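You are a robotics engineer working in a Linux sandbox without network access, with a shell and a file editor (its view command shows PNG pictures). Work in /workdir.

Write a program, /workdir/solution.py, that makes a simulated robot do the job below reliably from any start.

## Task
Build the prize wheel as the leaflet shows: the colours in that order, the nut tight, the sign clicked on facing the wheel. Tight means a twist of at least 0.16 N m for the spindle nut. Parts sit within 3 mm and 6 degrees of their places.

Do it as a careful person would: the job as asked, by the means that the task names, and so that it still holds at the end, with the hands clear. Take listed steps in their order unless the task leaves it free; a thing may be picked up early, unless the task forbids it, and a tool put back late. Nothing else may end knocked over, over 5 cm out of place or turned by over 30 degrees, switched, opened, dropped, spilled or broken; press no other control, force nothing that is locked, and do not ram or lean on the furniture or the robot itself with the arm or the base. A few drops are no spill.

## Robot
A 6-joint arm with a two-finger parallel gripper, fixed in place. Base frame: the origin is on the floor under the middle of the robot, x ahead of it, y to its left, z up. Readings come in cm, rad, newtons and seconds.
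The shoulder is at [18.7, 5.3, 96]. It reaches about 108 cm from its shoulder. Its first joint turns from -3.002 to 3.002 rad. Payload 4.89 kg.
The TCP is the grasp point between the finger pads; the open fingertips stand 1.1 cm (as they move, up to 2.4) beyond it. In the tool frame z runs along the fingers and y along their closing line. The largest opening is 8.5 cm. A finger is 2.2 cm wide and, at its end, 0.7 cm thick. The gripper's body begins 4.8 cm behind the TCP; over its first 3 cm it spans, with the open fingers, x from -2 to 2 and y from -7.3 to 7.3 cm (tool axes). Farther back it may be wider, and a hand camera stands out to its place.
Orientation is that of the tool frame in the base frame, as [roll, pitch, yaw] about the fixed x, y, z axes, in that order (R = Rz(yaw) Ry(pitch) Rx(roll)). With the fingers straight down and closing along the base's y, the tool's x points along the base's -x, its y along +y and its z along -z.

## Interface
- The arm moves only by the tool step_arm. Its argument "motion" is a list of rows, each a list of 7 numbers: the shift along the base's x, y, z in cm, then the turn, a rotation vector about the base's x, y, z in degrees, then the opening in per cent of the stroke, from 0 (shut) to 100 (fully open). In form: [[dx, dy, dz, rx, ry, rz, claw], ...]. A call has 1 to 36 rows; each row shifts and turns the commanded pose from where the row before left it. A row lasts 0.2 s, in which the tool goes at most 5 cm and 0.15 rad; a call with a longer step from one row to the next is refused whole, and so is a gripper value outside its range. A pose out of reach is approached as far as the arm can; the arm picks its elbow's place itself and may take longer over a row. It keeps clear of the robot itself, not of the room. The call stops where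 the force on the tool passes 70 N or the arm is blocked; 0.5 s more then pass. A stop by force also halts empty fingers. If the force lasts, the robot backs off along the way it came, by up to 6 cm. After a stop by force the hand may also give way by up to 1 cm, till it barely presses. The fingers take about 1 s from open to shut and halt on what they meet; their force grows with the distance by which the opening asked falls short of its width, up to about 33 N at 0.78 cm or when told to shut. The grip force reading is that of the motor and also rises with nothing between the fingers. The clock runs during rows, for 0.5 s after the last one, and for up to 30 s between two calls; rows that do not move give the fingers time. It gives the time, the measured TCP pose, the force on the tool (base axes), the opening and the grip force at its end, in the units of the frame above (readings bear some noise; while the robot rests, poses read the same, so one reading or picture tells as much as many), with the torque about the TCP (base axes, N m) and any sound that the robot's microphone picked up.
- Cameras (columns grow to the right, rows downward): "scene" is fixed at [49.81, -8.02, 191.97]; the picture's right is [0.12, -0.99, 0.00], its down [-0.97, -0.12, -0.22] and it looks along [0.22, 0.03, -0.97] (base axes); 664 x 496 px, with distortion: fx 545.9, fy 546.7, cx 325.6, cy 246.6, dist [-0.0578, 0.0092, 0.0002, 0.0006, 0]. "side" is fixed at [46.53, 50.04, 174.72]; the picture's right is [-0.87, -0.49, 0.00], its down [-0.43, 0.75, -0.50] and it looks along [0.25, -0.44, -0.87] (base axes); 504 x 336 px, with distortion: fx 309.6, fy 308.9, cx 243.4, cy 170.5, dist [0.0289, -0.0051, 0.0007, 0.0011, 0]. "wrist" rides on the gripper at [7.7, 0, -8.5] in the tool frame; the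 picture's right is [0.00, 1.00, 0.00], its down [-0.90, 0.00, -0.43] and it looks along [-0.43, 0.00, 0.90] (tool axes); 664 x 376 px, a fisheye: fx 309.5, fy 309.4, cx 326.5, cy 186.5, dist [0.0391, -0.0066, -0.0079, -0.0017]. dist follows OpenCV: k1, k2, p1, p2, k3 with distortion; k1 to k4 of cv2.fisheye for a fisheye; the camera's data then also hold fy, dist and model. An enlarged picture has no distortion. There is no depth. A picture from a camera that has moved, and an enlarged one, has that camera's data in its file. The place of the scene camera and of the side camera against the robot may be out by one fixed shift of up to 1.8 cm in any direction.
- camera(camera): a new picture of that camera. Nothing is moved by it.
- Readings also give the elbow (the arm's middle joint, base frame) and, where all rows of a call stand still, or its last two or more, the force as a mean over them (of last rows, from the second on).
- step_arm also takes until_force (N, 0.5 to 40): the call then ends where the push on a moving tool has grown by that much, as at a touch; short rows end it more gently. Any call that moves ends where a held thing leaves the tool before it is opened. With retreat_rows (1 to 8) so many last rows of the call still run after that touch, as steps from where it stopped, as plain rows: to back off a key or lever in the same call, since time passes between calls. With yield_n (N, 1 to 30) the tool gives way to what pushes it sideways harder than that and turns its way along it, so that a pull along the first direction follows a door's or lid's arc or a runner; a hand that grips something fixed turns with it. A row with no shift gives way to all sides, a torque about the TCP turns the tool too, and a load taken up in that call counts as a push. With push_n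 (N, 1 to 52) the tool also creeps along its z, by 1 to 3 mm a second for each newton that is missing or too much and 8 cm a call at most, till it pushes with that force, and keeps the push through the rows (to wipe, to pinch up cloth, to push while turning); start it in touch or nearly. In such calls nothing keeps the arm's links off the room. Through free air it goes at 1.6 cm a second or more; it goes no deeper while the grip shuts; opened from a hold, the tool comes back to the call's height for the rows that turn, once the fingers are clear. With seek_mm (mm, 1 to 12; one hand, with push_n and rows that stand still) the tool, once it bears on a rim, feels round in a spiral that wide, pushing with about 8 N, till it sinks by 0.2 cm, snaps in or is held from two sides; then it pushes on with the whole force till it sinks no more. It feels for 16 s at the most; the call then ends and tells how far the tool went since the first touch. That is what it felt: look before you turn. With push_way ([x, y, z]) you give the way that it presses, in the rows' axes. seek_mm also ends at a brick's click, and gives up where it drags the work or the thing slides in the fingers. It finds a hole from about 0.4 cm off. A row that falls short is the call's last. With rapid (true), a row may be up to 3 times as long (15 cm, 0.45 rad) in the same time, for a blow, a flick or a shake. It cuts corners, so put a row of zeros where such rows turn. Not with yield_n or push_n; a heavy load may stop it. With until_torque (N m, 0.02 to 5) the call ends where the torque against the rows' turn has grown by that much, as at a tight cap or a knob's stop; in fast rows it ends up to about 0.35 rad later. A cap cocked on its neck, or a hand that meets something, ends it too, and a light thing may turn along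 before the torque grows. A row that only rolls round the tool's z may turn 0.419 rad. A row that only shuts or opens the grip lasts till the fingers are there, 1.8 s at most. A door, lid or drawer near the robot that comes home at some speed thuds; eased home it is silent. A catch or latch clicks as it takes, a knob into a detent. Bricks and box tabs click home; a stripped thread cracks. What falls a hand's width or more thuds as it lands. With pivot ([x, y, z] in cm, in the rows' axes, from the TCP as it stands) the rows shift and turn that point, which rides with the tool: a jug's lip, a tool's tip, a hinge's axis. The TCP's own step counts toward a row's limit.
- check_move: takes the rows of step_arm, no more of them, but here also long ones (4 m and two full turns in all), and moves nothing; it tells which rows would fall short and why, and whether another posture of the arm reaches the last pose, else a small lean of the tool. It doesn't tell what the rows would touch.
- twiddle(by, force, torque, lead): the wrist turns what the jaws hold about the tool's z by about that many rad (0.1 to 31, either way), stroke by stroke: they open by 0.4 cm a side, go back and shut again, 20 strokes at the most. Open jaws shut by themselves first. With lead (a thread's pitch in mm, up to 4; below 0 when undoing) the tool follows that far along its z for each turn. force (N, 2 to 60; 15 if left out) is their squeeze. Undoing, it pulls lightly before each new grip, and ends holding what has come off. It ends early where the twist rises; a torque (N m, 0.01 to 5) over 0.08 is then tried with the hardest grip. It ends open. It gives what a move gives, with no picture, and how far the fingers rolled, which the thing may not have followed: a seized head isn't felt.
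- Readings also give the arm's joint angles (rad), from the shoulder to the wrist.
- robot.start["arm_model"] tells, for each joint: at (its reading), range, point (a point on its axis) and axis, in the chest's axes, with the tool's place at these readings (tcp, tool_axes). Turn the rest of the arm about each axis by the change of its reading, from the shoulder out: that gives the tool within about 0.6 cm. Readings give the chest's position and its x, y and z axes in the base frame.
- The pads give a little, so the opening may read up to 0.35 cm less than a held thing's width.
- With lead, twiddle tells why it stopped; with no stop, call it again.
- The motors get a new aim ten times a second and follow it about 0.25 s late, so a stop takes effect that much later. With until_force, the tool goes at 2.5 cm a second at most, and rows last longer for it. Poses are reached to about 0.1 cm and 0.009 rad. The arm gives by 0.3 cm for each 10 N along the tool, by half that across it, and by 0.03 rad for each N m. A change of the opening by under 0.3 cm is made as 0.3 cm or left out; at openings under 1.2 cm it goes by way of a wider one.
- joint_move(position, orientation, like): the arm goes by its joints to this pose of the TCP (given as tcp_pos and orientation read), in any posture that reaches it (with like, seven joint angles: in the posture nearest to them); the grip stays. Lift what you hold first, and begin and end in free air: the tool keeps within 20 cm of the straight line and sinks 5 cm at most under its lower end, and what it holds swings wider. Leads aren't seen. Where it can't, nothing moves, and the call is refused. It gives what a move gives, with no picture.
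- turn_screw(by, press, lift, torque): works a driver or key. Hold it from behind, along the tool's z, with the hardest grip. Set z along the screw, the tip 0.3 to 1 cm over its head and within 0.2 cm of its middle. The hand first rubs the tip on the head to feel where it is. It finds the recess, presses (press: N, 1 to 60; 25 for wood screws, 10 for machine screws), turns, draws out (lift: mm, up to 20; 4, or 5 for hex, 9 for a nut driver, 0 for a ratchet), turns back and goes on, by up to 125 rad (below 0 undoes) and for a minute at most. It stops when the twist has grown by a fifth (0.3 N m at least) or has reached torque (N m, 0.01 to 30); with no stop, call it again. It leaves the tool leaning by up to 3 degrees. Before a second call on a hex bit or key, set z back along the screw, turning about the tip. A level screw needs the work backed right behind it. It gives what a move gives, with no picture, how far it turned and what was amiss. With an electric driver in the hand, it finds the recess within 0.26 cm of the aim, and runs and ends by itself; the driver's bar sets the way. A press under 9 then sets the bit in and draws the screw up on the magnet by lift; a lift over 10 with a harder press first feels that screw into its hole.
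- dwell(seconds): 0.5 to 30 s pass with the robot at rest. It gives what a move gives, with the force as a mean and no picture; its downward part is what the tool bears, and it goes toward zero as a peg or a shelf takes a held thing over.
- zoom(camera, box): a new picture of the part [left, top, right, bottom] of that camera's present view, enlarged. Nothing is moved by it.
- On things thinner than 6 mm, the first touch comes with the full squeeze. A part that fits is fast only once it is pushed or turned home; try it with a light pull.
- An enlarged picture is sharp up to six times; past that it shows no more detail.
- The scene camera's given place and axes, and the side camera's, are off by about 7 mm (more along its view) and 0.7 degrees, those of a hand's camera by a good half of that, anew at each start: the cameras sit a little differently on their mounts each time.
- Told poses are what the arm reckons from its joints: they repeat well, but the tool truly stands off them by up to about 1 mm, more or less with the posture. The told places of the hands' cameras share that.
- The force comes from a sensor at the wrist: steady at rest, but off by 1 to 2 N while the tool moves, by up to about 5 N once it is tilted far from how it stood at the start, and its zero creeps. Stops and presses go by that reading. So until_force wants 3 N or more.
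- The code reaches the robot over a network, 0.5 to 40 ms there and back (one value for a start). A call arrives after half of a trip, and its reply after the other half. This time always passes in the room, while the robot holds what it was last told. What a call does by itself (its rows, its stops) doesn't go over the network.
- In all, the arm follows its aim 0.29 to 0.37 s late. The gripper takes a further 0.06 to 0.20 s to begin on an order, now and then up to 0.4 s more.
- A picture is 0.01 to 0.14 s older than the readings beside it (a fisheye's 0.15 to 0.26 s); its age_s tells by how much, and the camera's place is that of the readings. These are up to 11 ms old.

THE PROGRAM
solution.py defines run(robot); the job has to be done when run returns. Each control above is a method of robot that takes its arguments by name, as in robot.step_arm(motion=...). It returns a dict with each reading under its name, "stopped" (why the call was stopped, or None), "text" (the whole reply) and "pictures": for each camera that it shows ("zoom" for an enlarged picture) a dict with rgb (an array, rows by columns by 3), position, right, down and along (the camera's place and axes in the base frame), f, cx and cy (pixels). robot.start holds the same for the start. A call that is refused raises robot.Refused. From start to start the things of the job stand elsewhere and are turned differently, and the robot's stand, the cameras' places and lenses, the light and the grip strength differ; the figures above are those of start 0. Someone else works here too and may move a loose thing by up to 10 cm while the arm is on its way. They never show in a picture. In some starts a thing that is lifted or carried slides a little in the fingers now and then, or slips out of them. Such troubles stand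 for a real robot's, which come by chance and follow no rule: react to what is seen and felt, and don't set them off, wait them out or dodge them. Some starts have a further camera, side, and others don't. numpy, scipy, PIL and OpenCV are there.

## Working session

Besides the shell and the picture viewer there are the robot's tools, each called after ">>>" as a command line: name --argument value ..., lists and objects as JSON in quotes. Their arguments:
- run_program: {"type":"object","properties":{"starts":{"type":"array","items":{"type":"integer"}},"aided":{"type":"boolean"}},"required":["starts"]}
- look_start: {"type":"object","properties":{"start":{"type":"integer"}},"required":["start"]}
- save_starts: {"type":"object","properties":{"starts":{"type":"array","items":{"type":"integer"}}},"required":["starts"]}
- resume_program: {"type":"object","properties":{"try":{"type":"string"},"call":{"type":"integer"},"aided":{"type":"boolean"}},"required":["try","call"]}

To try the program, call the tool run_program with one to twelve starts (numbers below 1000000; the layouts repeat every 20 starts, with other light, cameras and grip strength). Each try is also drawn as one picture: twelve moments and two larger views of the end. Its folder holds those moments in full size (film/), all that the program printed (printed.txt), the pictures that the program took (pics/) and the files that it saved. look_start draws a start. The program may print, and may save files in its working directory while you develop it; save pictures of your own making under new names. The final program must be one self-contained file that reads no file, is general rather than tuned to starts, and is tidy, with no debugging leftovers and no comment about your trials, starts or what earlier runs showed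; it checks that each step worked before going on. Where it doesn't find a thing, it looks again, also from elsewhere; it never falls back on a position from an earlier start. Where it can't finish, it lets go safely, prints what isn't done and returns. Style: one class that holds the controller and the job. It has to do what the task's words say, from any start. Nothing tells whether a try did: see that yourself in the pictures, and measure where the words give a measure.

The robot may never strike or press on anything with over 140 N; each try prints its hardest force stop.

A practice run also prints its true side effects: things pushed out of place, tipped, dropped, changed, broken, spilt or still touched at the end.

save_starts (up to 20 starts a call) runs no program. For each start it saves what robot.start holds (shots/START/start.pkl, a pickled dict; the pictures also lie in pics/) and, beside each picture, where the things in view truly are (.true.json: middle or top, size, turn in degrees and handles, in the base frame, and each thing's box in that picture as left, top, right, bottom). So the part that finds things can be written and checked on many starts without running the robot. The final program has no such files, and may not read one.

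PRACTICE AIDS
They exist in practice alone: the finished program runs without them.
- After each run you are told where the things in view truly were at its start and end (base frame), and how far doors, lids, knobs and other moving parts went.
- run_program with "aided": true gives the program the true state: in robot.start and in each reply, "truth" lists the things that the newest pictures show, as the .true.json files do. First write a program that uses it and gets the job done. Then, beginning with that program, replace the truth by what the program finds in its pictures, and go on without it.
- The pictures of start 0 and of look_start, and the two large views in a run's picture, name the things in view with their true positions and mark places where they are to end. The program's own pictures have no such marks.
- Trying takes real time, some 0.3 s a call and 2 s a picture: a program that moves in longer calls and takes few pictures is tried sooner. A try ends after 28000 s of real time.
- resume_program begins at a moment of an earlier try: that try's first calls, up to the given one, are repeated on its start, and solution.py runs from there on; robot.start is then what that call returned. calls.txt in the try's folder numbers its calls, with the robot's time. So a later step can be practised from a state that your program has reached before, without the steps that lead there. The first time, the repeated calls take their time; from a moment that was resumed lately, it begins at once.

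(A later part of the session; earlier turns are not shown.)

```bash
cd /workdir && cat src/10_geometry.py src/20_models.py
```

```text
"""Builds the prize wheel that the leaflet shows.

Every part has a 3-D model whose edges are fitted to pictures. A part is found, gripped, measured
again in the fingers, put in its place under force control and then checked by camera.
Lengths are in cm, and poses are 4 x 4 matrices in the base frame unless their name says otherwise.
"""
import itertools

import cv2
import numpy as np
from scipy.optimize import least_squares, linear_sum_assignment
from scipy.spatial.transform import Rotation

X, Y, Z = np.eye(3)
FINGERS_DOWN = np.diag([-1.0, 1.0, -1.0, 1.0])


# ---------------------------------------------------------------- poses and solids

def frame(place=(0, 0, 0), turn=(0, 0, 0)):
    pose = np.eye(4)
    pose[:3, :3] = cv2.Rodrigues(np.array(turn, float))[0]
    pose[:3, 3] = place
    return pose


def turned(axis, degrees):
    return frame(turn=np.radians(degrees) * axis)


def inverse(pose):
    result = np.eye(4)
    result[:3, :3] = pose[:3, :3].T
    result[:3, 3] = -pose[:3, :3].T @ pose[:3, 3]
    return result


def apply(pose, points):
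    return np.asarray(points, float) @ pose[:3, :3].T + pose[:3, 3]


def shifted(pose, by):
    return frame(by) @ pose


def unit(vectors):
    return vectors / np.maximum(np.linalg.norm(vectors, axis=-1, keepdims=True), 1e-12)


def turn_between(first, second):
    """Rotation vector, in base axes, that takes the first pose's axes to the second's."""
    return Rotation.from_matrix(second[:3, :3] @ first[:3, :3].T).as_rotvec()


def angle(first, second):
    return np.degrees(np.arccos(np.clip(first @ second, -1, 1)))


def tilt(pose):
    return angle(pose[:3, 2], Z)


def heading(vector):
    return np.degrees(np.arctan2(vector[1], vector[0]))


def wrapped(degrees, period=360.0):
    return (degrees + period / 2) % period - period / 2


def nudged(pose, step, pivot):
    """The pose shifted by step[:3] and turned by step[3:] about the pivot."""
    return frame(pivot + step[:3], step[3:]) @ frame(-pivot) @ pose


def aligned(pose, direction, pivot):
    """The pose turned about the pivot, the shortest way, till its z axis has the direction."""
    turn = unit(np.cross(pose[:3, 2], direction)) * np.radians(angle(pose[:3, 2], direction))
    return nudged(pose, np.r_[0, 0, 0, turn], pivot)


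def circle(radius, sides=40, at=(0, 0)):
    a = np.arange(sides) * 2 * np.pi / sides
    return np.c_[np.cos(a), np.sin(a)] * radius + at


def rectangle(width, length, at=(0, 0)):
    return np.array([[-width, -length], [width, -length], [width, length], [-width, length]]) / 2 + at


def arc(radius, start, end, count):
    a = np.radians(np.linspace(start, end, count))
    return radius * np.c_[np.cos(a), np.sin(a)]


def prism(outline, low, high, step, rims=(0, 1), sides=True, solid=True, pose=np.eye(4)):
    """A convex prism: samples of its edges, and its faces as planes.

    An edge sample is a row of place, direction and the normals of the two faces that meet there;
    the normals are zero where the edge is sharp, and so shows from every side.
    """
    corners = np.asarray(outline, float)
    spans = np.roll(corners, -1, 0) - corners
    ends = np.r_[0, np.cumsum(np.linalg.norm(spans, axis=1))]
    along = np.c_[unit(spans), np.zeros(len(spans))]
    normals = np.cross(along, Z)
    count = max(12, int(ends[-1] / step))
    run = (np.arange(count) + 0.5) / count * ends[-1]
    side = np.searchsorted(ends, run) - 1
    rim = corners[side] + along[side, :2] * (run - ends[side])[:, None]
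    rows = [np.c_[rim, np.full(count, (low, high)[k]), along[side], np.zeros((count, 6))] for k in rims]
    if sides:
        count = max(1, int((high - low) / step))
        for k, corner in enumerate(corners):
            faces = np.r_[normals[k - 1], normals[k]] * (normals[k - 1] @ normals[k] > 0.85)
            rows += [np.r_[corner, low + (j + 0.5) / count * (high - low), Z, faces][None] for j in range(count)]
    hull = np.vstack([np.c_[corners, np.full(len(corners), z)] for z in (low, high)])
    planes = np.vstack([np.c_[normals, (normals[:, :2] * corners).sum(1)], [0, 0, 1, high], [0, 0, -1, -low]])
    middle = (hull.min(0) + hull.max(0)) / 2
    solids = [(planes, middle, np.linalg.norm(hull - middle, axis=1).max(), hull)] if solid else []
    return placed({'edges': np.vstack(rows + [np.zeros((0, 12))]), 'solids': solids}, pose)


def line(outline, height, step, pose=np.eye(4)):
    """The edge samples of a flat, closed line such as the rim of a hole."""
    return prism(outline, height, height, step, rims=(1,), sides=False, solid=False, pose=pose)


def placed_solids(solids, pose):
    result = []
    for planes, middle, radius, hull in solids:
        normals = planes[:, :3] @ pose[:3, :3].T
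        result.append((np.c_[normals, planes[:, 3] + normals @ pose[:3, 3]], apply(pose, middle), radius,
                       apply(pose, hull)))
    return result


def placed(shape, pose):
    edges = (shape['edges'].reshape(-1, 3) @ pose[:3, :3].T).reshape(-1, 12)
    edges[:, :3] += pose[:3, 3]
    return {'edges': edges, 'solids': placed_solids(shape['solids'], pose)}


def joined(*pieces, **traits):
    solids = [solid for piece in pieces for solid in piece['solids']]
    hull = np.vstack([solid[3] for solid in solids])
    middle = (hull.min(0) + hull.max(0)) / 2
    return dict(edges=np.vstack([piece['edges'] for piece in pieces]), solids=solids, hull=hull, middle=middle,
                radius=np.linalg.norm(hull - middle, axis=1).max(), **traits)


def distances(points, solids, within):
    """How far each point is from the nearest solid (a lower bound); 'within' where it is farther."""
    result = np.full(len(points), float(within))
    if solids:
        middles, radii = np.array([s[1] for s in solids]), np.array([s[2] for s in solids])
        rough = np.linalg.norm(points[:, None] - middles, axis=2) - radii
        for k in np.flatnonzero((rough < within).any(0)):
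            planes = solids[k][0]
            result = np.minimum(result, np.maximum((points @ planes[:, :3].T - planes[:, 3]).max(1), rough[:, k]))
    return result


def ray_misses(points, eye, middles):
    """How far the lines of sight from the eye to the points pass from each of the middles."""
    rays, offsets = points - eye, middles - eye
    lengths = np.linalg.norm(rays, axis=1, keepdims=True)
    along = rays / lengths @ offsets.T
    near = np.clip(along, 0, lengths)
    return np.sqrt(np.maximum((offsets ** 2).sum(1) - 2 * along * near + near ** 2, 0))


def hidden(points, eye, solids, balls=None):
    """Which points lie behind one of the solids or balls, seen from the eye."""
    result = np.zeros(len(points), bool)
    if balls is not None:
        result |= (ray_misses(points, eye, balls[:, :3]) < balls[:, 3] + 0.12).any(1)
    if solids:
        near = ray_misses(points, eye, np.array([s[1] for s in solids])) < [s[2] for s in solids]
        for k in np.flatnonzero(near.any(0)):
            planes, rows = solids[k][0], np.flatnonzero(near[:, k] & ~result)
            height = points[rows] @ planes[:, :3].T - planes[:, 3] + 0.03
            drop = height - (planes[:, :3] @ eye - planes[:, 3] + 0.03)
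            crossing = height / np.where(np.abs(drop) < 1e-9, 1e-9, drop)
            enters = np.where(drop > -1e-9, crossing, 0).max(1, initial=0)
            result[rows] = enters < np.where(drop <= -1e-9, crossing, 1).min(1, initial=1)
    return result


# ---------------------------------------------------------------- the kit and the hand

# Each part's own frame stands as it does in the finished wheel: z up, y from the spindle to the post.
# rests: the turns in which a part can lie. period: the turn about z after which it looks the same.
# spots: points on its surface that show its colour.
UPRIGHT = np.eye(4)
RIM = joined(prism(circle(10.0, 96), 0, 1.12, 0.5, rims=(), sides=False), line(circle(10.0, 96), 1.17, 0.4),
             line(circle(9.58, 96), 1.17, 0.5))
SHAPES = {
    'foot': joined(
        prism(np.vstack([arc(8.36, 136.3, 403.7, 50), [[1.96, 14.15], [-1.96, 14.15]]]), 0, 1.25, 0.4, sides=False),
        prism(circle(0.59, 24), 1.25, 6.42, 0.15), prism(circle(0.4, 24), 6.6, 7.7, 0.1, rims=()),
        line(circle(0.29), 7.82, 0.15), prism(rectangle(2.78, 2.78, (0, 12.34)), 1.25, 3.22, 0.2),
        line(rectangle(1.65, 1.65, (0, 12.34)), 3.22, 0.2),
        rests=[UPRIGHT], period=360, sure=0.42,
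        spots=np.c_[np.vstack([circle(5.0, 12), [(x, y) for x in (-2.3, 2.3) for y in (11, 12)]]), np.full(16, 1.25)]),
    'wheel': joined(
        RIM, prism(circle(1.6), 1.12, 2.97, 0.2, rims=(1,)), line(circle(0.61), 2.97, 0.15),
        *[line(rectangle(0.24, 7.6, (0, 5.6)), 1.12, 0.5, turned(Z, 22.5 + 45 * k)) for k in range(8)],
        rests=[UPRIGHT], period=45, spots=np.c_[circle(6.0, 8), np.full(8, 1.13)]),
    'collar': joined(
        prism(circle(1.594), 0, 1.6, 0.1), line(circle(0.63), 0, 0.1), line(circle(0.63), 1.6, 0.1),
        rests=[UPRIGHT, turned(X, 90)], period=0,
        spots=np.vstack([np.c_[circle(r, 12), np.full(12, z)] for r, z in ((1.1, 0), (1.6, 0.8), (1.1, 1.6))])),
    'cover': joined(
        prism(circle(2.494, 64), 0, 2.0, 0.14), line(circle(0.63), 2.0, 0.08),
        rests=[UPRIGHT, turned(X, 90)], period=0,
        spots=np.vstack([np.c_[circle(r, 12), np.full(12, z)] for r, z in ((2.5, 1.0), (1.6, 2.0))])),
    'nut': joined(
        prism(circle(1.402, 12), 0.4, 1.5, 0.08), prism(circle(0.8, 24), 0, 0.4, 0.08, rims=(0,)),
        line(circle(0.43), 0, 0.08), line(circle(0.43), 1.5, 0.08),
        rests=[UPRIGHT, turned(X, 90) @ turned(Z, 15)], period=30,
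        spots=np.vstack([np.c_[circle(r, 12), np.full(12, z)] for r, z in ((1.1, 0.4), (1.4, 0.95), (0.9, 1.5))])),
    'post': joined(
        prism(rectangle(1.555, 1.555), 0, 5.97, 0.15), prism(rectangle(0.957, 0.957), 5.97, 8.55, 0.1),
        line(rectangle(1.555, 1.555), 0, 0.07),
        rests=[UPRIGHT, turned(X, 90)], period=90,
        spots=np.vstack([np.c_[circle(0.79, 4), np.full(4, z)] for z in (2.5, 4.0, 5.5)] + [8.55 * Z])),
    'arrow': joined(
        prism(rectangle(2.42, 2.42), 0, 1.17, 0.12), line(rectangle(1.05, 1.05), 1.17, 0.1),
        prism([[0, -5.145], [1.197, -1.21], [-1.197, -1.21]], 0, 1.15, 0.12),
        rests=[UPRIGHT], period=360,
        spots=np.array([[x, y, z] for x, y in ((-0.85, 0), (0.85, 0), (0, 0.85), (0, -1.8), (0, -2.6), (0, -3.4))
                        for z in (0, 1.17)])),
    'sign': joined(
        prism(rectangle(2.42, 2.42), 0.02, 1.97, 0.15), prism(rectangle(6.945, 0.555), 2.0, 5.95, 0.15),
        rests=[UPRIGHT, turned(X, 103), turned(X, 125)], period=180,
        spots=np.array([[x, y, z] for x in (-2.9, 2.9) for y, z in ((-0.28, 2.5), (0.28, 2.5), (0, 5.95))]
                       + [[x, y, z] for x in (-0.6, 0.6) for y, z in ((-1.21, 1), (1.21, 1), (-0.8, 1.97), (0.8, 1.97))])),
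    'wedge': joined(
        prism(np.vstack([[[-0.553, 1.85], [0.553, 1.85]], arc(9.38, 68.7, 111.3, 12)]), 0, 0.79, 0.15),
        prism(circle(0.594, 24, (0, 7.81)), 0.79, 2.63, 0.15, rims=(0,)), line(circle(0.44, 24, (0, 7.81)), 2.77, 0.06),
        rests=[UPRIGHT], period=360,
        spots=np.array([[x * side, y, z] for x, y in ((0.3, 2.6), (0.5, 3.4), (0.3, 4.2), (2.2, 7.6), (2.5, 8.3),
                                                      (1.6, 8.5)) for side in (-1, 1) for z in (0, 0.79)])),
    'board': joined(prism(rectangle(29.8, 23.85), 0, 0.9, 0.5, rims=(1,), sides=False),
                    rests=[UPRIGHT], period=180, yaws=range(-90, 90, 3),
                    spots=np.array([[x, y, 0.9] for x in np.linspace(-13.5, 13.5, 6) for y in (-10.7, 10.7)])),
    'leaflet': joined(
        prism(rectangle(41.6, 30.0, (0, 15.0)), -0.3, 0, 0.8, rims=(1,), sides=False),
        *[line(rectangle(9.9, 8.6, (x, y)), 0, 1.2) for x in (-15.0, -4.97, 5.07, 15.1) for y in (5.1, 13.85, 22.6)],
        line(circle(2.84, at=(15.2, 3.96)), 0, 0.3),
        rests=[turned(X, 60.75)], period=360, yaws=range(-126, -53, 3),
        spots=np.array([[x, y, 0] for x in (-19.2, -9.2, 0.9, 10.9) for y in (1.5, 10.3, 19.0)])),
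}
POST_HOLDER, SIGN_PEG = np.array([-8.5, -9.75, 0.9]), np.array([13.25, 8.4, 0.9])
RACK = (prism(rectangle(2.75, 2.75, POST_HOLDER[:2]), 0.9, 2.45, 1)['solids']
        + prism(circle(0.5, 8, SIGN_PEG[:2]), 0.9, 2.3, 1)['solids'])
LEAFLET_PROP = prism([[-0.5, 30.0], [-0.5, 0.0], [26.0, 14.6]], -21, 21, 9, pose=turned(Y, 90))['solids']
COLOUR_DISC = np.array([15.2, 3.96, 0])

WEDGES = ('red', 'orange', 'yellow', 'green', 'blue', 'pink', 'white', 'black')
TILES = list(itertools.product((48, 72, 96), range(-60, 61, 24)))
LEAFLET_TILES = list(itertools.product(range(76, 120, 12), range(-36, 37, 12)))
BOARDS = ('wheel board', 'wedge board')
STROKE, FINGER_WIDTH = 8.5, 2.2

# Colours in the terms of tone(), then the spreads of hue and of lightness; metal mirrors what is near it.
TONES = {
    'red': (0.30, 0.155, -0.6, 0.035, 0.4), 'orange': (0.26, 0.26, -0.43, 0.035, 0.4),
    'yellow': (0.075, 0.275, -0.17, 0.035, 0.4), 'green': (-0.21, 0.065, -0.74, 0.04, 0.4),
    'blue': (-0.08, -0.26, -0.57, 0.04, 0.4), 'pink': (0.155, 0.015, -0.16, 0.035, 0.4),
    'white': (0.01, 0.015, 0.1, 0.03, 0.3), 'black': (0, -0.01, -1.1, 0.03, 0.3),
    'foot': (0, -0.01, -1.0, 0.03, 0.3), 'wheel': (0, 0, 0, 0.03, 0.3), 'nut': (0, 0, -1.15, 0.03, 0.4),
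    'collar': (0.105, 0.29, -0.45, 0.04, 0.7), 'cover': (0, 0.01, -0.3, 0.06, 1.5),
    'post': (0.02, 0.04, -0.3, 0.05, 0.7), 'arrow': (0.34, 0.18, -0.65, 0.04, 0.4),
    'sign': (0.085, 0.32, -0.33, 0.04, 0.6), 'board': (0.07, 0.125, -0.26, 0.04, 0.4),
    'leaflet': (0.01, 0.02, -0.12, 0.04, 0.5),
}


def kind(name):
    return 'wedge' if name in WEDGES else name.split()[-1]


def shape_of(name):
    return SHAPES[kind(name)]


def fingertip(gap):
    """How far the fingertips stand beyond the TCP at this opening."""
    return float(np.interp(gap, (0, 2.1, 3.46, 5.13, 6.84, 8.5), (2.42, 2.39, 2.29, 2.05, 1.69, 1.1)))


def hand_balls(gap):
    """The hand as balls (x, y, z, radius) in the tool frame."""
    tip, half = fingertip(gap), gap / 2
    balls = [(x, side * (half + 0.35), tip - back, 0.35) for back in np.arange(0.35, 3.7, 0.55)
             for x in (-0.75, -0.25, 0.25, 0.75) for side in (-1, 1)]
    for side in (-1, 1):
        balls += [(x, side * (half + out), tip - back, radius) for x in (-0.45, 0.45)
                  for out, back, radius in ((0.6, 1.9, 0.55), (0.8, 2.7, 0.7), (1.1, 3.6, 0.9), (1.4, 4.7, 1.2))]
        balls += [(0, side * (half + 1.5), tip - 6.0, 1.7), (0, side * (half / 2 + 3.0), -6.4, 2.1),
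                  (0, side * 4.8, -8.6, 2.4), (0, side * 2.0, -6.9, 2.2)]
    balls += [(x, side * (half + out), tip, 0) for x in (-1.1, 1.1) for out in (0, 0.7) for side in (-1, 1)]
    balls += [(0, 0, -9.5, 4.0), (0, 0, -14.0, 4.6), (0, 0, -19.0, 4.8)]
    return np.array(balls)


CAMERA_BALLS = np.array([(x, y, z, 2.0) for x, z in ((8.5, -9.6), (5.5, -11.0)) for y in (-2.6, 0, 2.6)])


def grips(point, width, depth, turns, swings=(0, 12, 24, 36, 48, 56), rises=(0, 0.25), price=0.0, hold=UPRIGHT):
    """Ways to hold a part, as (price, tool pose in the part's frame, opening).

    The fingers come down the z of 'hold', close along its y across the point and reach 'depth' below it.
    They are turned about that z, and swung about the closing line through their lower corner.
    """
    result = []
    for turn, swing, rise in itertools.product(turns, {*swings, *(-np.array(swings))}, rises):
        corner = np.copysign(FINGER_WIDTH / 2, swing) * X
        place = corner * np.cos(np.radians(swing)) ** 2 + (rise - depth) * Z
        pose = (frame(point) @ hold @ turned(Z, turn) @ frame(place) @ turned(Y, swing)
                @ frame(fingertip(width) * Z - corner) @ FINGERS_DOWN)
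        result.append((price + abs(swing) / 25 + 2 * rise, pose, width))
    return result


def spares(shape, grip):
    """Whether the opened fingers keep off the part."""
    balls = hand_balls(grip[2] + 1)
    return (distances(apply(grip[1], balls[:, :3]), shape['solids'], 9) - balls[:, 3]).min() > 0.25


# A grip with this price or more will do for carrying a part, but not for fitting it.
MAKESHIFT = 2.0
GRIPS = {
    'collar': grips((0, 0, 0.8), 3.2, 0.5, range(0, 360, 15)),
    'wheel': grips((0, 0, 2.2), 3.2, 0.8, range(0, 360, 15), swings=(0, 12, 24)),
    'wedge': [grip for turn in range(-180, 180, 15)
              for grip in grips((0, 7.81, 1.9), 1.19, 0.8, [90 + turn], price=abs(turn) / 200)],
    'cover': grips((0, 0, 1.0), 5.0, 0.6, range(0, 360, 15)),
    'nut': (grips((0, 0, 0.95), 2.71, 0.55, range(15, 360, 30), swings=(0,), rises=(0, 0.15))
            + grips((0, 0, 0.95), 2.71, 0.7, range(15, 360, 30), swings=(12, 24, 36, 48, 56), price=MAKESHIFT)),
    'post': grips((0, 0, 4.8), 1.56, 1.0, range(0, 360, 90), rises=(0,)),
    'arrow': grips((0, 0, 0.6), 2.42, 0.35, (90, 270)),
    'sign': (grips((0, 0, 4.6), 0.56, 1.0, (0, 180), swings=(0, 12, 24), rises=(0,))
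             + [grip for side in (-90, 90) for height, width, depth, price in
                ((3.2, 6.95, 0.7, 0), (2.5, 6.95, 0.7, 1), (0.6, 2.42, 0.5, 0), (0.2, 2.42, 0, 1))
                for grip in grips((0, 0, height), width, depth, (90, 270), range(0, 61, 10), price=MAKESHIFT + price,
                                  hold=turned(X, side)) if spares(SHAPES['sign'], grip)]),
}

# For each part: what carries it, its place there, how far it slides in, and the push (N) that takes it home.
SEATS = {
    'collar': ('foot', (0, 0, 1.2), 6.6, 10), 'wheel': ('foot', (0, 0, 2.8), 5.0, 10),
    'wedge': ('wheel', (0, 0, 0.6), 0.6, 0), 'cover': ('foot', (0, 0, 4.4), 3.4, 10),
    'nut': ('foot', (0, 0, 6.6), 1.2, 8), 'post': ('foot', (0, 12.34, 1.2), 2.0, 12),
    'arrow': ('post', (0, 0, 6.0), 2.6, 10), 'sign': ('post', (0, 0, 7.2), 1.4, 10),
}
ON_SPINDLE = ('collar', 'wheel', 'cover', 'nut')
THREAD, PITCH_MM, NUT_TWIST = 0.75, 1.25, 0.3
CLICK_PUSHES = (27, 38)
```

```bash
cd /workdir && cat src/30_vision.py
```

```text
# ---------------------------------------------------------------- pictures

def make_view(picture, camera, white, balls=None):
    """An enlarged picture with the camera's pose, the colour of the bare table and the hand in it."""
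    return dict(image=cv2.GaussianBlur(picture['rgb'].astype(np.float32), (0, 0), 0.8), f=picture['f'],
                centre=np.array([picture['cx'], picture['cy']]), camera=camera, white=white, balls=balls)


def camera_pose(picture):
    pose = np.eye(4)
    axes = np.c_[picture['right'], picture['down'], picture['along']]
    pose[:3, :3], pose[:3, 3] = Rotation.from_matrix(axes).as_matrix(), picture['position']
    return pose


def project(view, points):
    local = (points - view['camera'][:3, 3]) @ view['camera'][:3, :3]
    return local[..., :2] / np.maximum(local[..., 2:], 0.1) * view['f'] + view['centre']


def inside(view, pixels, margin=3):
    return ((pixels > margin) & (pixels < np.array(view['image'].shape[1::-1]) - 1 - margin)).all(-1)


def sample(image, pixels):
    pixels = pixels.astype(np.float32)
    return cv2.remap(image, pixels[..., 0], pixels[..., 1], cv2.INTER_LINEAR, borderMode=cv2.BORDER_REPLICATE)


def seen_edges(shape, pose, view, others=(), whole=False):
    """Places and directions of the edge samples that the view should show."""
    eye, edges = view['camera'][:3, 3], shape['edges']
    own_eye = apply(inverse(pose), eye)
    sight = own_eye - edges[:, :3]
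    edges = edges[(sight * edges[:, 6:9]).sum(1) * (sight * edges[:, 9:]).sum(1) <= 0]
    edges = edges[~hidden(edges[:, :3], own_eye, shape['solids'])]
    points, directions = apply(pose, edges[:, :3]), edges[:, 3:6] @ pose[:3, :3].T
    if whole:
        return points, directions
    shown = inside(view, project(view, points)) & ~hidden(points, eye, others, view['balls'])
    return points[shown], directions[shown]


def steps_across(view, pixels, normals, reach):
    """Offsets and strengths (0 to 1) of the four clearest steps of colour on each line."""
    offsets = np.arange(-reach - 2, reach + 3)
    lines = pixels[:, None] + offsets[:, None] * normals[:, None]
    sideways = normals[:, None, ::-1] * [1, -1]
    profile = np.mean([sample(view['image'], lines + k * sideways) for k in (-4, -2, 0, 2, 4)], 0) + 12
    slope = np.linalg.norm(profile[:, 2:] - profile[:, :-2], axis=2)
    contrast = slope[:, 1:-1] / np.linalg.norm(cv2.blur(profile, (5, 1))[:, 2:-2], axis=2)
    peaks = contrast * ((slope[:, 1:-1] >= slope[:, :-2]) & (slope[:, 1:-1] > slope[:, 2:]))
    best, rows = np.argsort(-peaks, axis=1)[:, :4], np.arange(len(pixels))[:, None]
    before, top, after = (slope[rows, best + k] for k in range(3))
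    exact = np.clip(0.5 * (before - after) / np.minimum(before - 2 * top + after, -1e-6), -0.5, 0.5)
    return best - reach + exact, np.clip((peaks[rows, best] - 0.012) / 0.05, 0, 1)


def measure_edges(shape, pose, view, others, pivot, blur):
    """For each edge sample in view: how a step of the pose moves it, and the picture's edges near it."""
    points, directions = seen_edges(shape, pose, view, others)
    if len(points) < 8:
        return None
    pixels = project(view, points)
    normals = unit(project(view, points + 0.01 * directions) - pixels)[:, ::-1] * [1, -1]
    axes = view['camera'][:3, :3]
    scales = view['f'] / ((points - view['camera'][:3, 3]) @ axes[:, 2])
    slant = -(normals * (pixels - view['centre'])).sum(1) / view['f']
    gradient = np.c_[normals, slant] @ axes.T * scales[:, None]
    scale = np.median(scales)
    width = max(blur * scale, 0.8)
    offsets, strengths = steps_across(view, pixels, normals, int(2.5 * width) + 3)
    return np.c_[gradient, np.cross(points - pivot, gradient)], offsets, strengths, width, scale


def fit(shape, pose, views, freedom, blur=0.2, others=()):
    """Fits a shape's edges to the views, from a pose about twice 'blur' off at most.

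    freedom: how far the pose may be off sideways, in height (cm), in tilt and in turn (degrees).
    Returns the pose, the share of its edges that each view confirms, and the fit's information matrix.
    """
    side, height, lean, turn = freedom
    prior = np.diag(np.r_[side, side, height, np.radians([lean, lean, turn])] ** -2.0)
    total, information = np.zeros(6), prior
    for blur in np.geomspace(blur, 0.02, 2 + int(2.2 * np.log(blur / 0.02))):
        pivot = apply(pose, shape['middle'])
        measured = [measure_edges(shape, pose, view, others, pivot, blur) for view in views]
        step = np.zeros(6)
        for _ in range(6):
            information, pull = prior.copy(), -prior @ total
            for jacobian, offsets, strengths, width, scale in filter(None, measured):
                weights = strengths * np.exp(-0.5 * ((offsets - (jacobian @ step)[:, None]) / width) ** 2)
                weights /= (weights.sum(1, keepdims=True) + 0.15) * ((0.04 * scale) ** 2 + width ** 2)
                information += jacobian.T @ (jacobian * weights.sum(1)[:, None])
                pull += jacobian.T @ (weights * offsets).sum(1)
            step = np.linalg.solve(information, pull)
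        pose, total = nudged(pose, step, pivot), total + step
    support = np.zeros(len(views))
    for k, found in enumerate(measured):
        if found:
            jacobian, offsets, strengths, _, scale = found
            close = np.exp(-0.5 * ((offsets - (jacobian @ step)[:, None]) / max(0.035 * scale, 1.0)) ** 2)
            support[k] = (np.sqrt(strengths) * close).max(1).sum() / max(len(offsets), 40)
    return pose, support, information


def tone(rgb, white):
    """Colour as red against green, yellow against blue, and lightness, all against the bare table."""
    red, green, blue = np.moveaxis((rgb + 4.0) / (white + 4.0), -1, 0)
    total = red + green + blue
    return np.stack([(red - green) / total, (red + green - 2 * blue) / total / 2, np.log(total / 3)], -1)


def unlikeness(name, rgb, white):
    """How unlike the named thing's colour these are, in squared spreads. Saturation counts for little."""
    *hue, lightness, hue_spread, spread = TONES[name.split()[-1]]
    tones, hue = tone(rgb, white), np.array(hue)
    strength = np.clip(tones[..., :2] @ hue / (hue @ hue + 1e-9), 0.7, 1.4)
    off = np.linalg.norm(tones[..., :2] - strength[..., None] * hue, axis=-1)
    return (off / hue_spread) ** 2 + ((tones[..., 2] - lightness) / spread) ** 2


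def colour_at(view, points):
    """The median colour of the view at these points."""
    return np.median(sample(view['image'], project(view, points)[None])[0], axis=0)


def shown_spots(shape, pose, eye):
    """The shape's colour spots that can be seen from the eye, weighted by how squarely they face it."""
    spots, own_eye = shape['spots'], apply(inverse(pose), eye)
    normals = unit(np.transpose([distances(spots + step, shape['solids'], 1) - distances(spots - step, shape['solids'], 1)
                                 for step in 0.05 * np.eye(3)]))
    weights = np.maximum((normals * unit(own_eye - spots)).sum(1), 0) ** 2 * ~hidden(spots, own_eye, shape['solids'])
    return apply(pose, spots), weights


def colour_match(name, pose, view, others=()):
    """From 0 to 1, how well the view shows the named thing's colour at this pose."""
    eye = view['camera'][:3, 3]
    spots, weights = shown_spots(shape_of(name), pose, eye)
    pixels = project(view, spots)
    weights = weights * (inside(view, pixels) & ~hidden(spots, eye, others, view['balls']))
    if weights.sum() < 0.1 or view['white'] is None:
        return 1.0
    off = unlikeness(name, sample(view['image'], pixels[None])[0], view['white'])
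    return min(1.0, 1.15 * np.average(1 / (1 + (off / 7) ** 2), weights=weights))


def resting(shape, rest, spot, yaw):
    """The pose of a shape that lies in this rest with its middle above the spot."""
    pose = turned(Z, yaw) @ rest
    return shifted(pose, spot - np.r_[apply(pose, shape['middle'])[:2], apply(pose, shape['hull'])[:, 2].min()])


def flattened(name, view, spot, cell, size):
    """The view laid onto a level grid round the spot, as edge directions and likeness of colour."""
    grid = np.arange(-size, size + 1) * cell
    ground = np.stack([*np.meshgrid(spot[0] + grid, spot[1] + grid), np.full((len(grid),) * 2, spot[2])], -1)
    pixels = project(view, ground)
    flat = sum(sample(view['image'], project(view, ground + 0.3 * cell * np.array([x, y, 0])))
               for x in (-1, 1) for y in (-1, 1)) / 4
    shown = inside(view, pixels)
    light = np.linalg.norm(cv2.blur(flat, (3, 3)) + 12, axis=2, keepdims=True)
    across, down = (cv2.Sobel(flat, -1, k, 1 - k, scale=0.25) / light for k in (1, 0))
    moments = [cv2.GaussianBlur(m.sum(2) * shown, (0, 0), 1.1)
               for m in (down ** 2 - across ** 2, -2 * across * down, down ** 2 + across ** 2)]
    colour = shown * (1.0 if view['white'] is None else np.exp(-unlikeness(name, flat, view['white']) / 4))
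    return np.dstack([moments[0] / (moments[2] + 0.0012), moments[1] / (moments[2] + 0.0012), colour]).astype(np.float32)


def search(name, shape, view, spot, half):
    """Scored poses in which a shape may rest within 'half' of the spot: its outline is slid over the view."""
    cell = float(np.clip(shape['radius'] / 24, 0.12, 0.4))
    size, border = int(half / cell), int(min(1.5 * shape['radius'] + 1, 34) / cell)
    centre = spot + (12.0 if name == 'leaflet' else 1.0) * Z
    field = flattened(name, view, centre, cell, size + border)
    if cv2.blur(field[..., 2], (7, 7))[border // 2:-border // 2, border // 2:-border // 2].max() < 0.35:
        return []
    eye, found = view['camera'][:3, 3], []
    for rest in shape['rests']:
        period = shape['period'] if abs(rest[2, 2]) > 0.99 else 360
        for yaw in shape.get('yaws', np.arange(0, max(period, 1), 7.5 if shape['radius'] > 4 else 15)):
            pose = resting(shape, rest, spot, yaw)
            points, directions = seen_edges(shape, pose, view, whole=True)
            spots, weights = shown_spots(shape, pose, eye)
            points, ahead, spots = [(eye + (p - eye) * (centre[2] - eye[2]) / (p[:, 2:] - eye[2]) - centre)[:, :2] / cell
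                                    for p in (points, points + 0.01 * directions, spots)]
            along = unit(ahead - points)
            template = np.zeros((2 * border + 1, 2 * border + 1, 3), np.float32)
            layers = ((points, along[:, 0] ** 2 - along[:, 1] ** 2), (points, 2 * along.prod(1)),
                      (spots, 0.4 * weights / (weights.mean() + 1e-6)))
            for k, (where, value) in enumerate(layers):
                columns, rows = np.clip(np.rint(where).astype(int) + border, 0, 2 * border).T
                np.add.at(template[..., k], (rows, columns), value / max(len(where), 1))
            scores = cv2.matchTemplate(field, template, cv2.TM_CCORR)
            for _ in range(2):
                _, score, _, at = cv2.minMaxLoc(scores)
                found.append((score, shifted(pose, np.r_[(np.array(at) - size) * cell, 0])))
                cv2.circle(scores, at, int(0.6 * shape['radius'] / cell), -1, -1)
    return found


def distinct(found, shape, count, degrees=25):
    """The best few of the scored poses that aren't near copies of a better one."""
    kept = []
    for entry in sorted(found, key=lambda entry: -entry[0]):
        middle = apply(entry[1], shape['middle'])
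        if not any(np.linalg.norm(middle - apply(other[1], shape['middle'])) < max(1.0, 0.25 * shape['radius'])
                   and mismatch(shape, entry[1], other[1])[1] < degrees for other in kept):
            kept.append(entry)
            if len(kept) == count:
                break
    return kept


def mismatch(shape, pose, goal):
    """How far a pose is from the goal in cm and in degrees, but for turns that leave the shape the same."""
    distance = np.linalg.norm(apply(pose, shape['middle']) - apply(goal, shape['middle']))
    lean = angle(pose[:3, 2], goal[:3, 2])
    if not shape['period']:
        return distance, lean
    turn = heading((inverse(goal) @ aligned(pose, goal[:3, 2], pose[:3, 3]))[:3, 0])
    return distance, max(lean, abs(wrapped(turn, shape['period'])))


def lettering(view, pose):
    """The share of thin, dark strokes on the face of the sign's plate that the view shows."""
    side = np.sign(apply(inverse(pose), view['camera'][:3, 3])[1])
    across, up = np.meshgrid(np.arange(-3.1, 3.1, 0.05), np.arange(2.4, 5.5, 0.05))
    face = sample(view['image'], project(view, apply(pose, np.dstack([across, 0 * up + 0.28 * side, up]))))
    strokes = cv2.morphologyEx(np.log(face[..., :2].mean(2) + 5), cv2.MORPH_BLACKHAT, np.ones((11, 11)))
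    return np.mean(strokes > 0.4)


def hand_eye(shape, pose, views):
    """Finds the wrist camera's error from several views of a shape; returns it and the shape's pose."""
    error = np.eye(4)
    for blur in (0.45, 0.1):
        fits = []
        for view in views:
            camera = view['camera'] @ error
            seen, support, information = fit(shape, pose, [dict(view, camera=camera)], (2, 2, 4, 6), blur)
            if support[0] > 0.45:
                spread = np.linalg.inv(information) + np.diag([0.02] * 3 + [0.001] * 3) ** 2
                fits.append((view['camera'], inverse(camera) @ seen, np.linalg.cholesky(np.linalg.inv(spread)).T))
        if len(fits) < 4:
            raise RuntimeError('the wrist camera could not be calibrated')

        def residuals(values):
            lens, true = frame(values[:3], values[3:6]), nudged(pose, values[6:], pose[:3, 3])
            result = [values[:6] / [0.5, 0.5, 0.5, 0.01, 0.01, 0.01]]
            for camera, local, weight in fits:
                seen = camera @ lens @ local
                shift = apply(true, shape['middle']) - apply(seen, shape['middle'])
                result.append(weight @ np.r_[shift, turn_between(seen, true)])
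            return np.concatenate(result)

        values = least_squares(residuals, np.zeros(12), loss='soft_l1', f_scale=2).x
        error, pose = frame(values[:3], values[3:6]), nudged(pose, values[6:], pose[:3, 3])
    return error, pose
```

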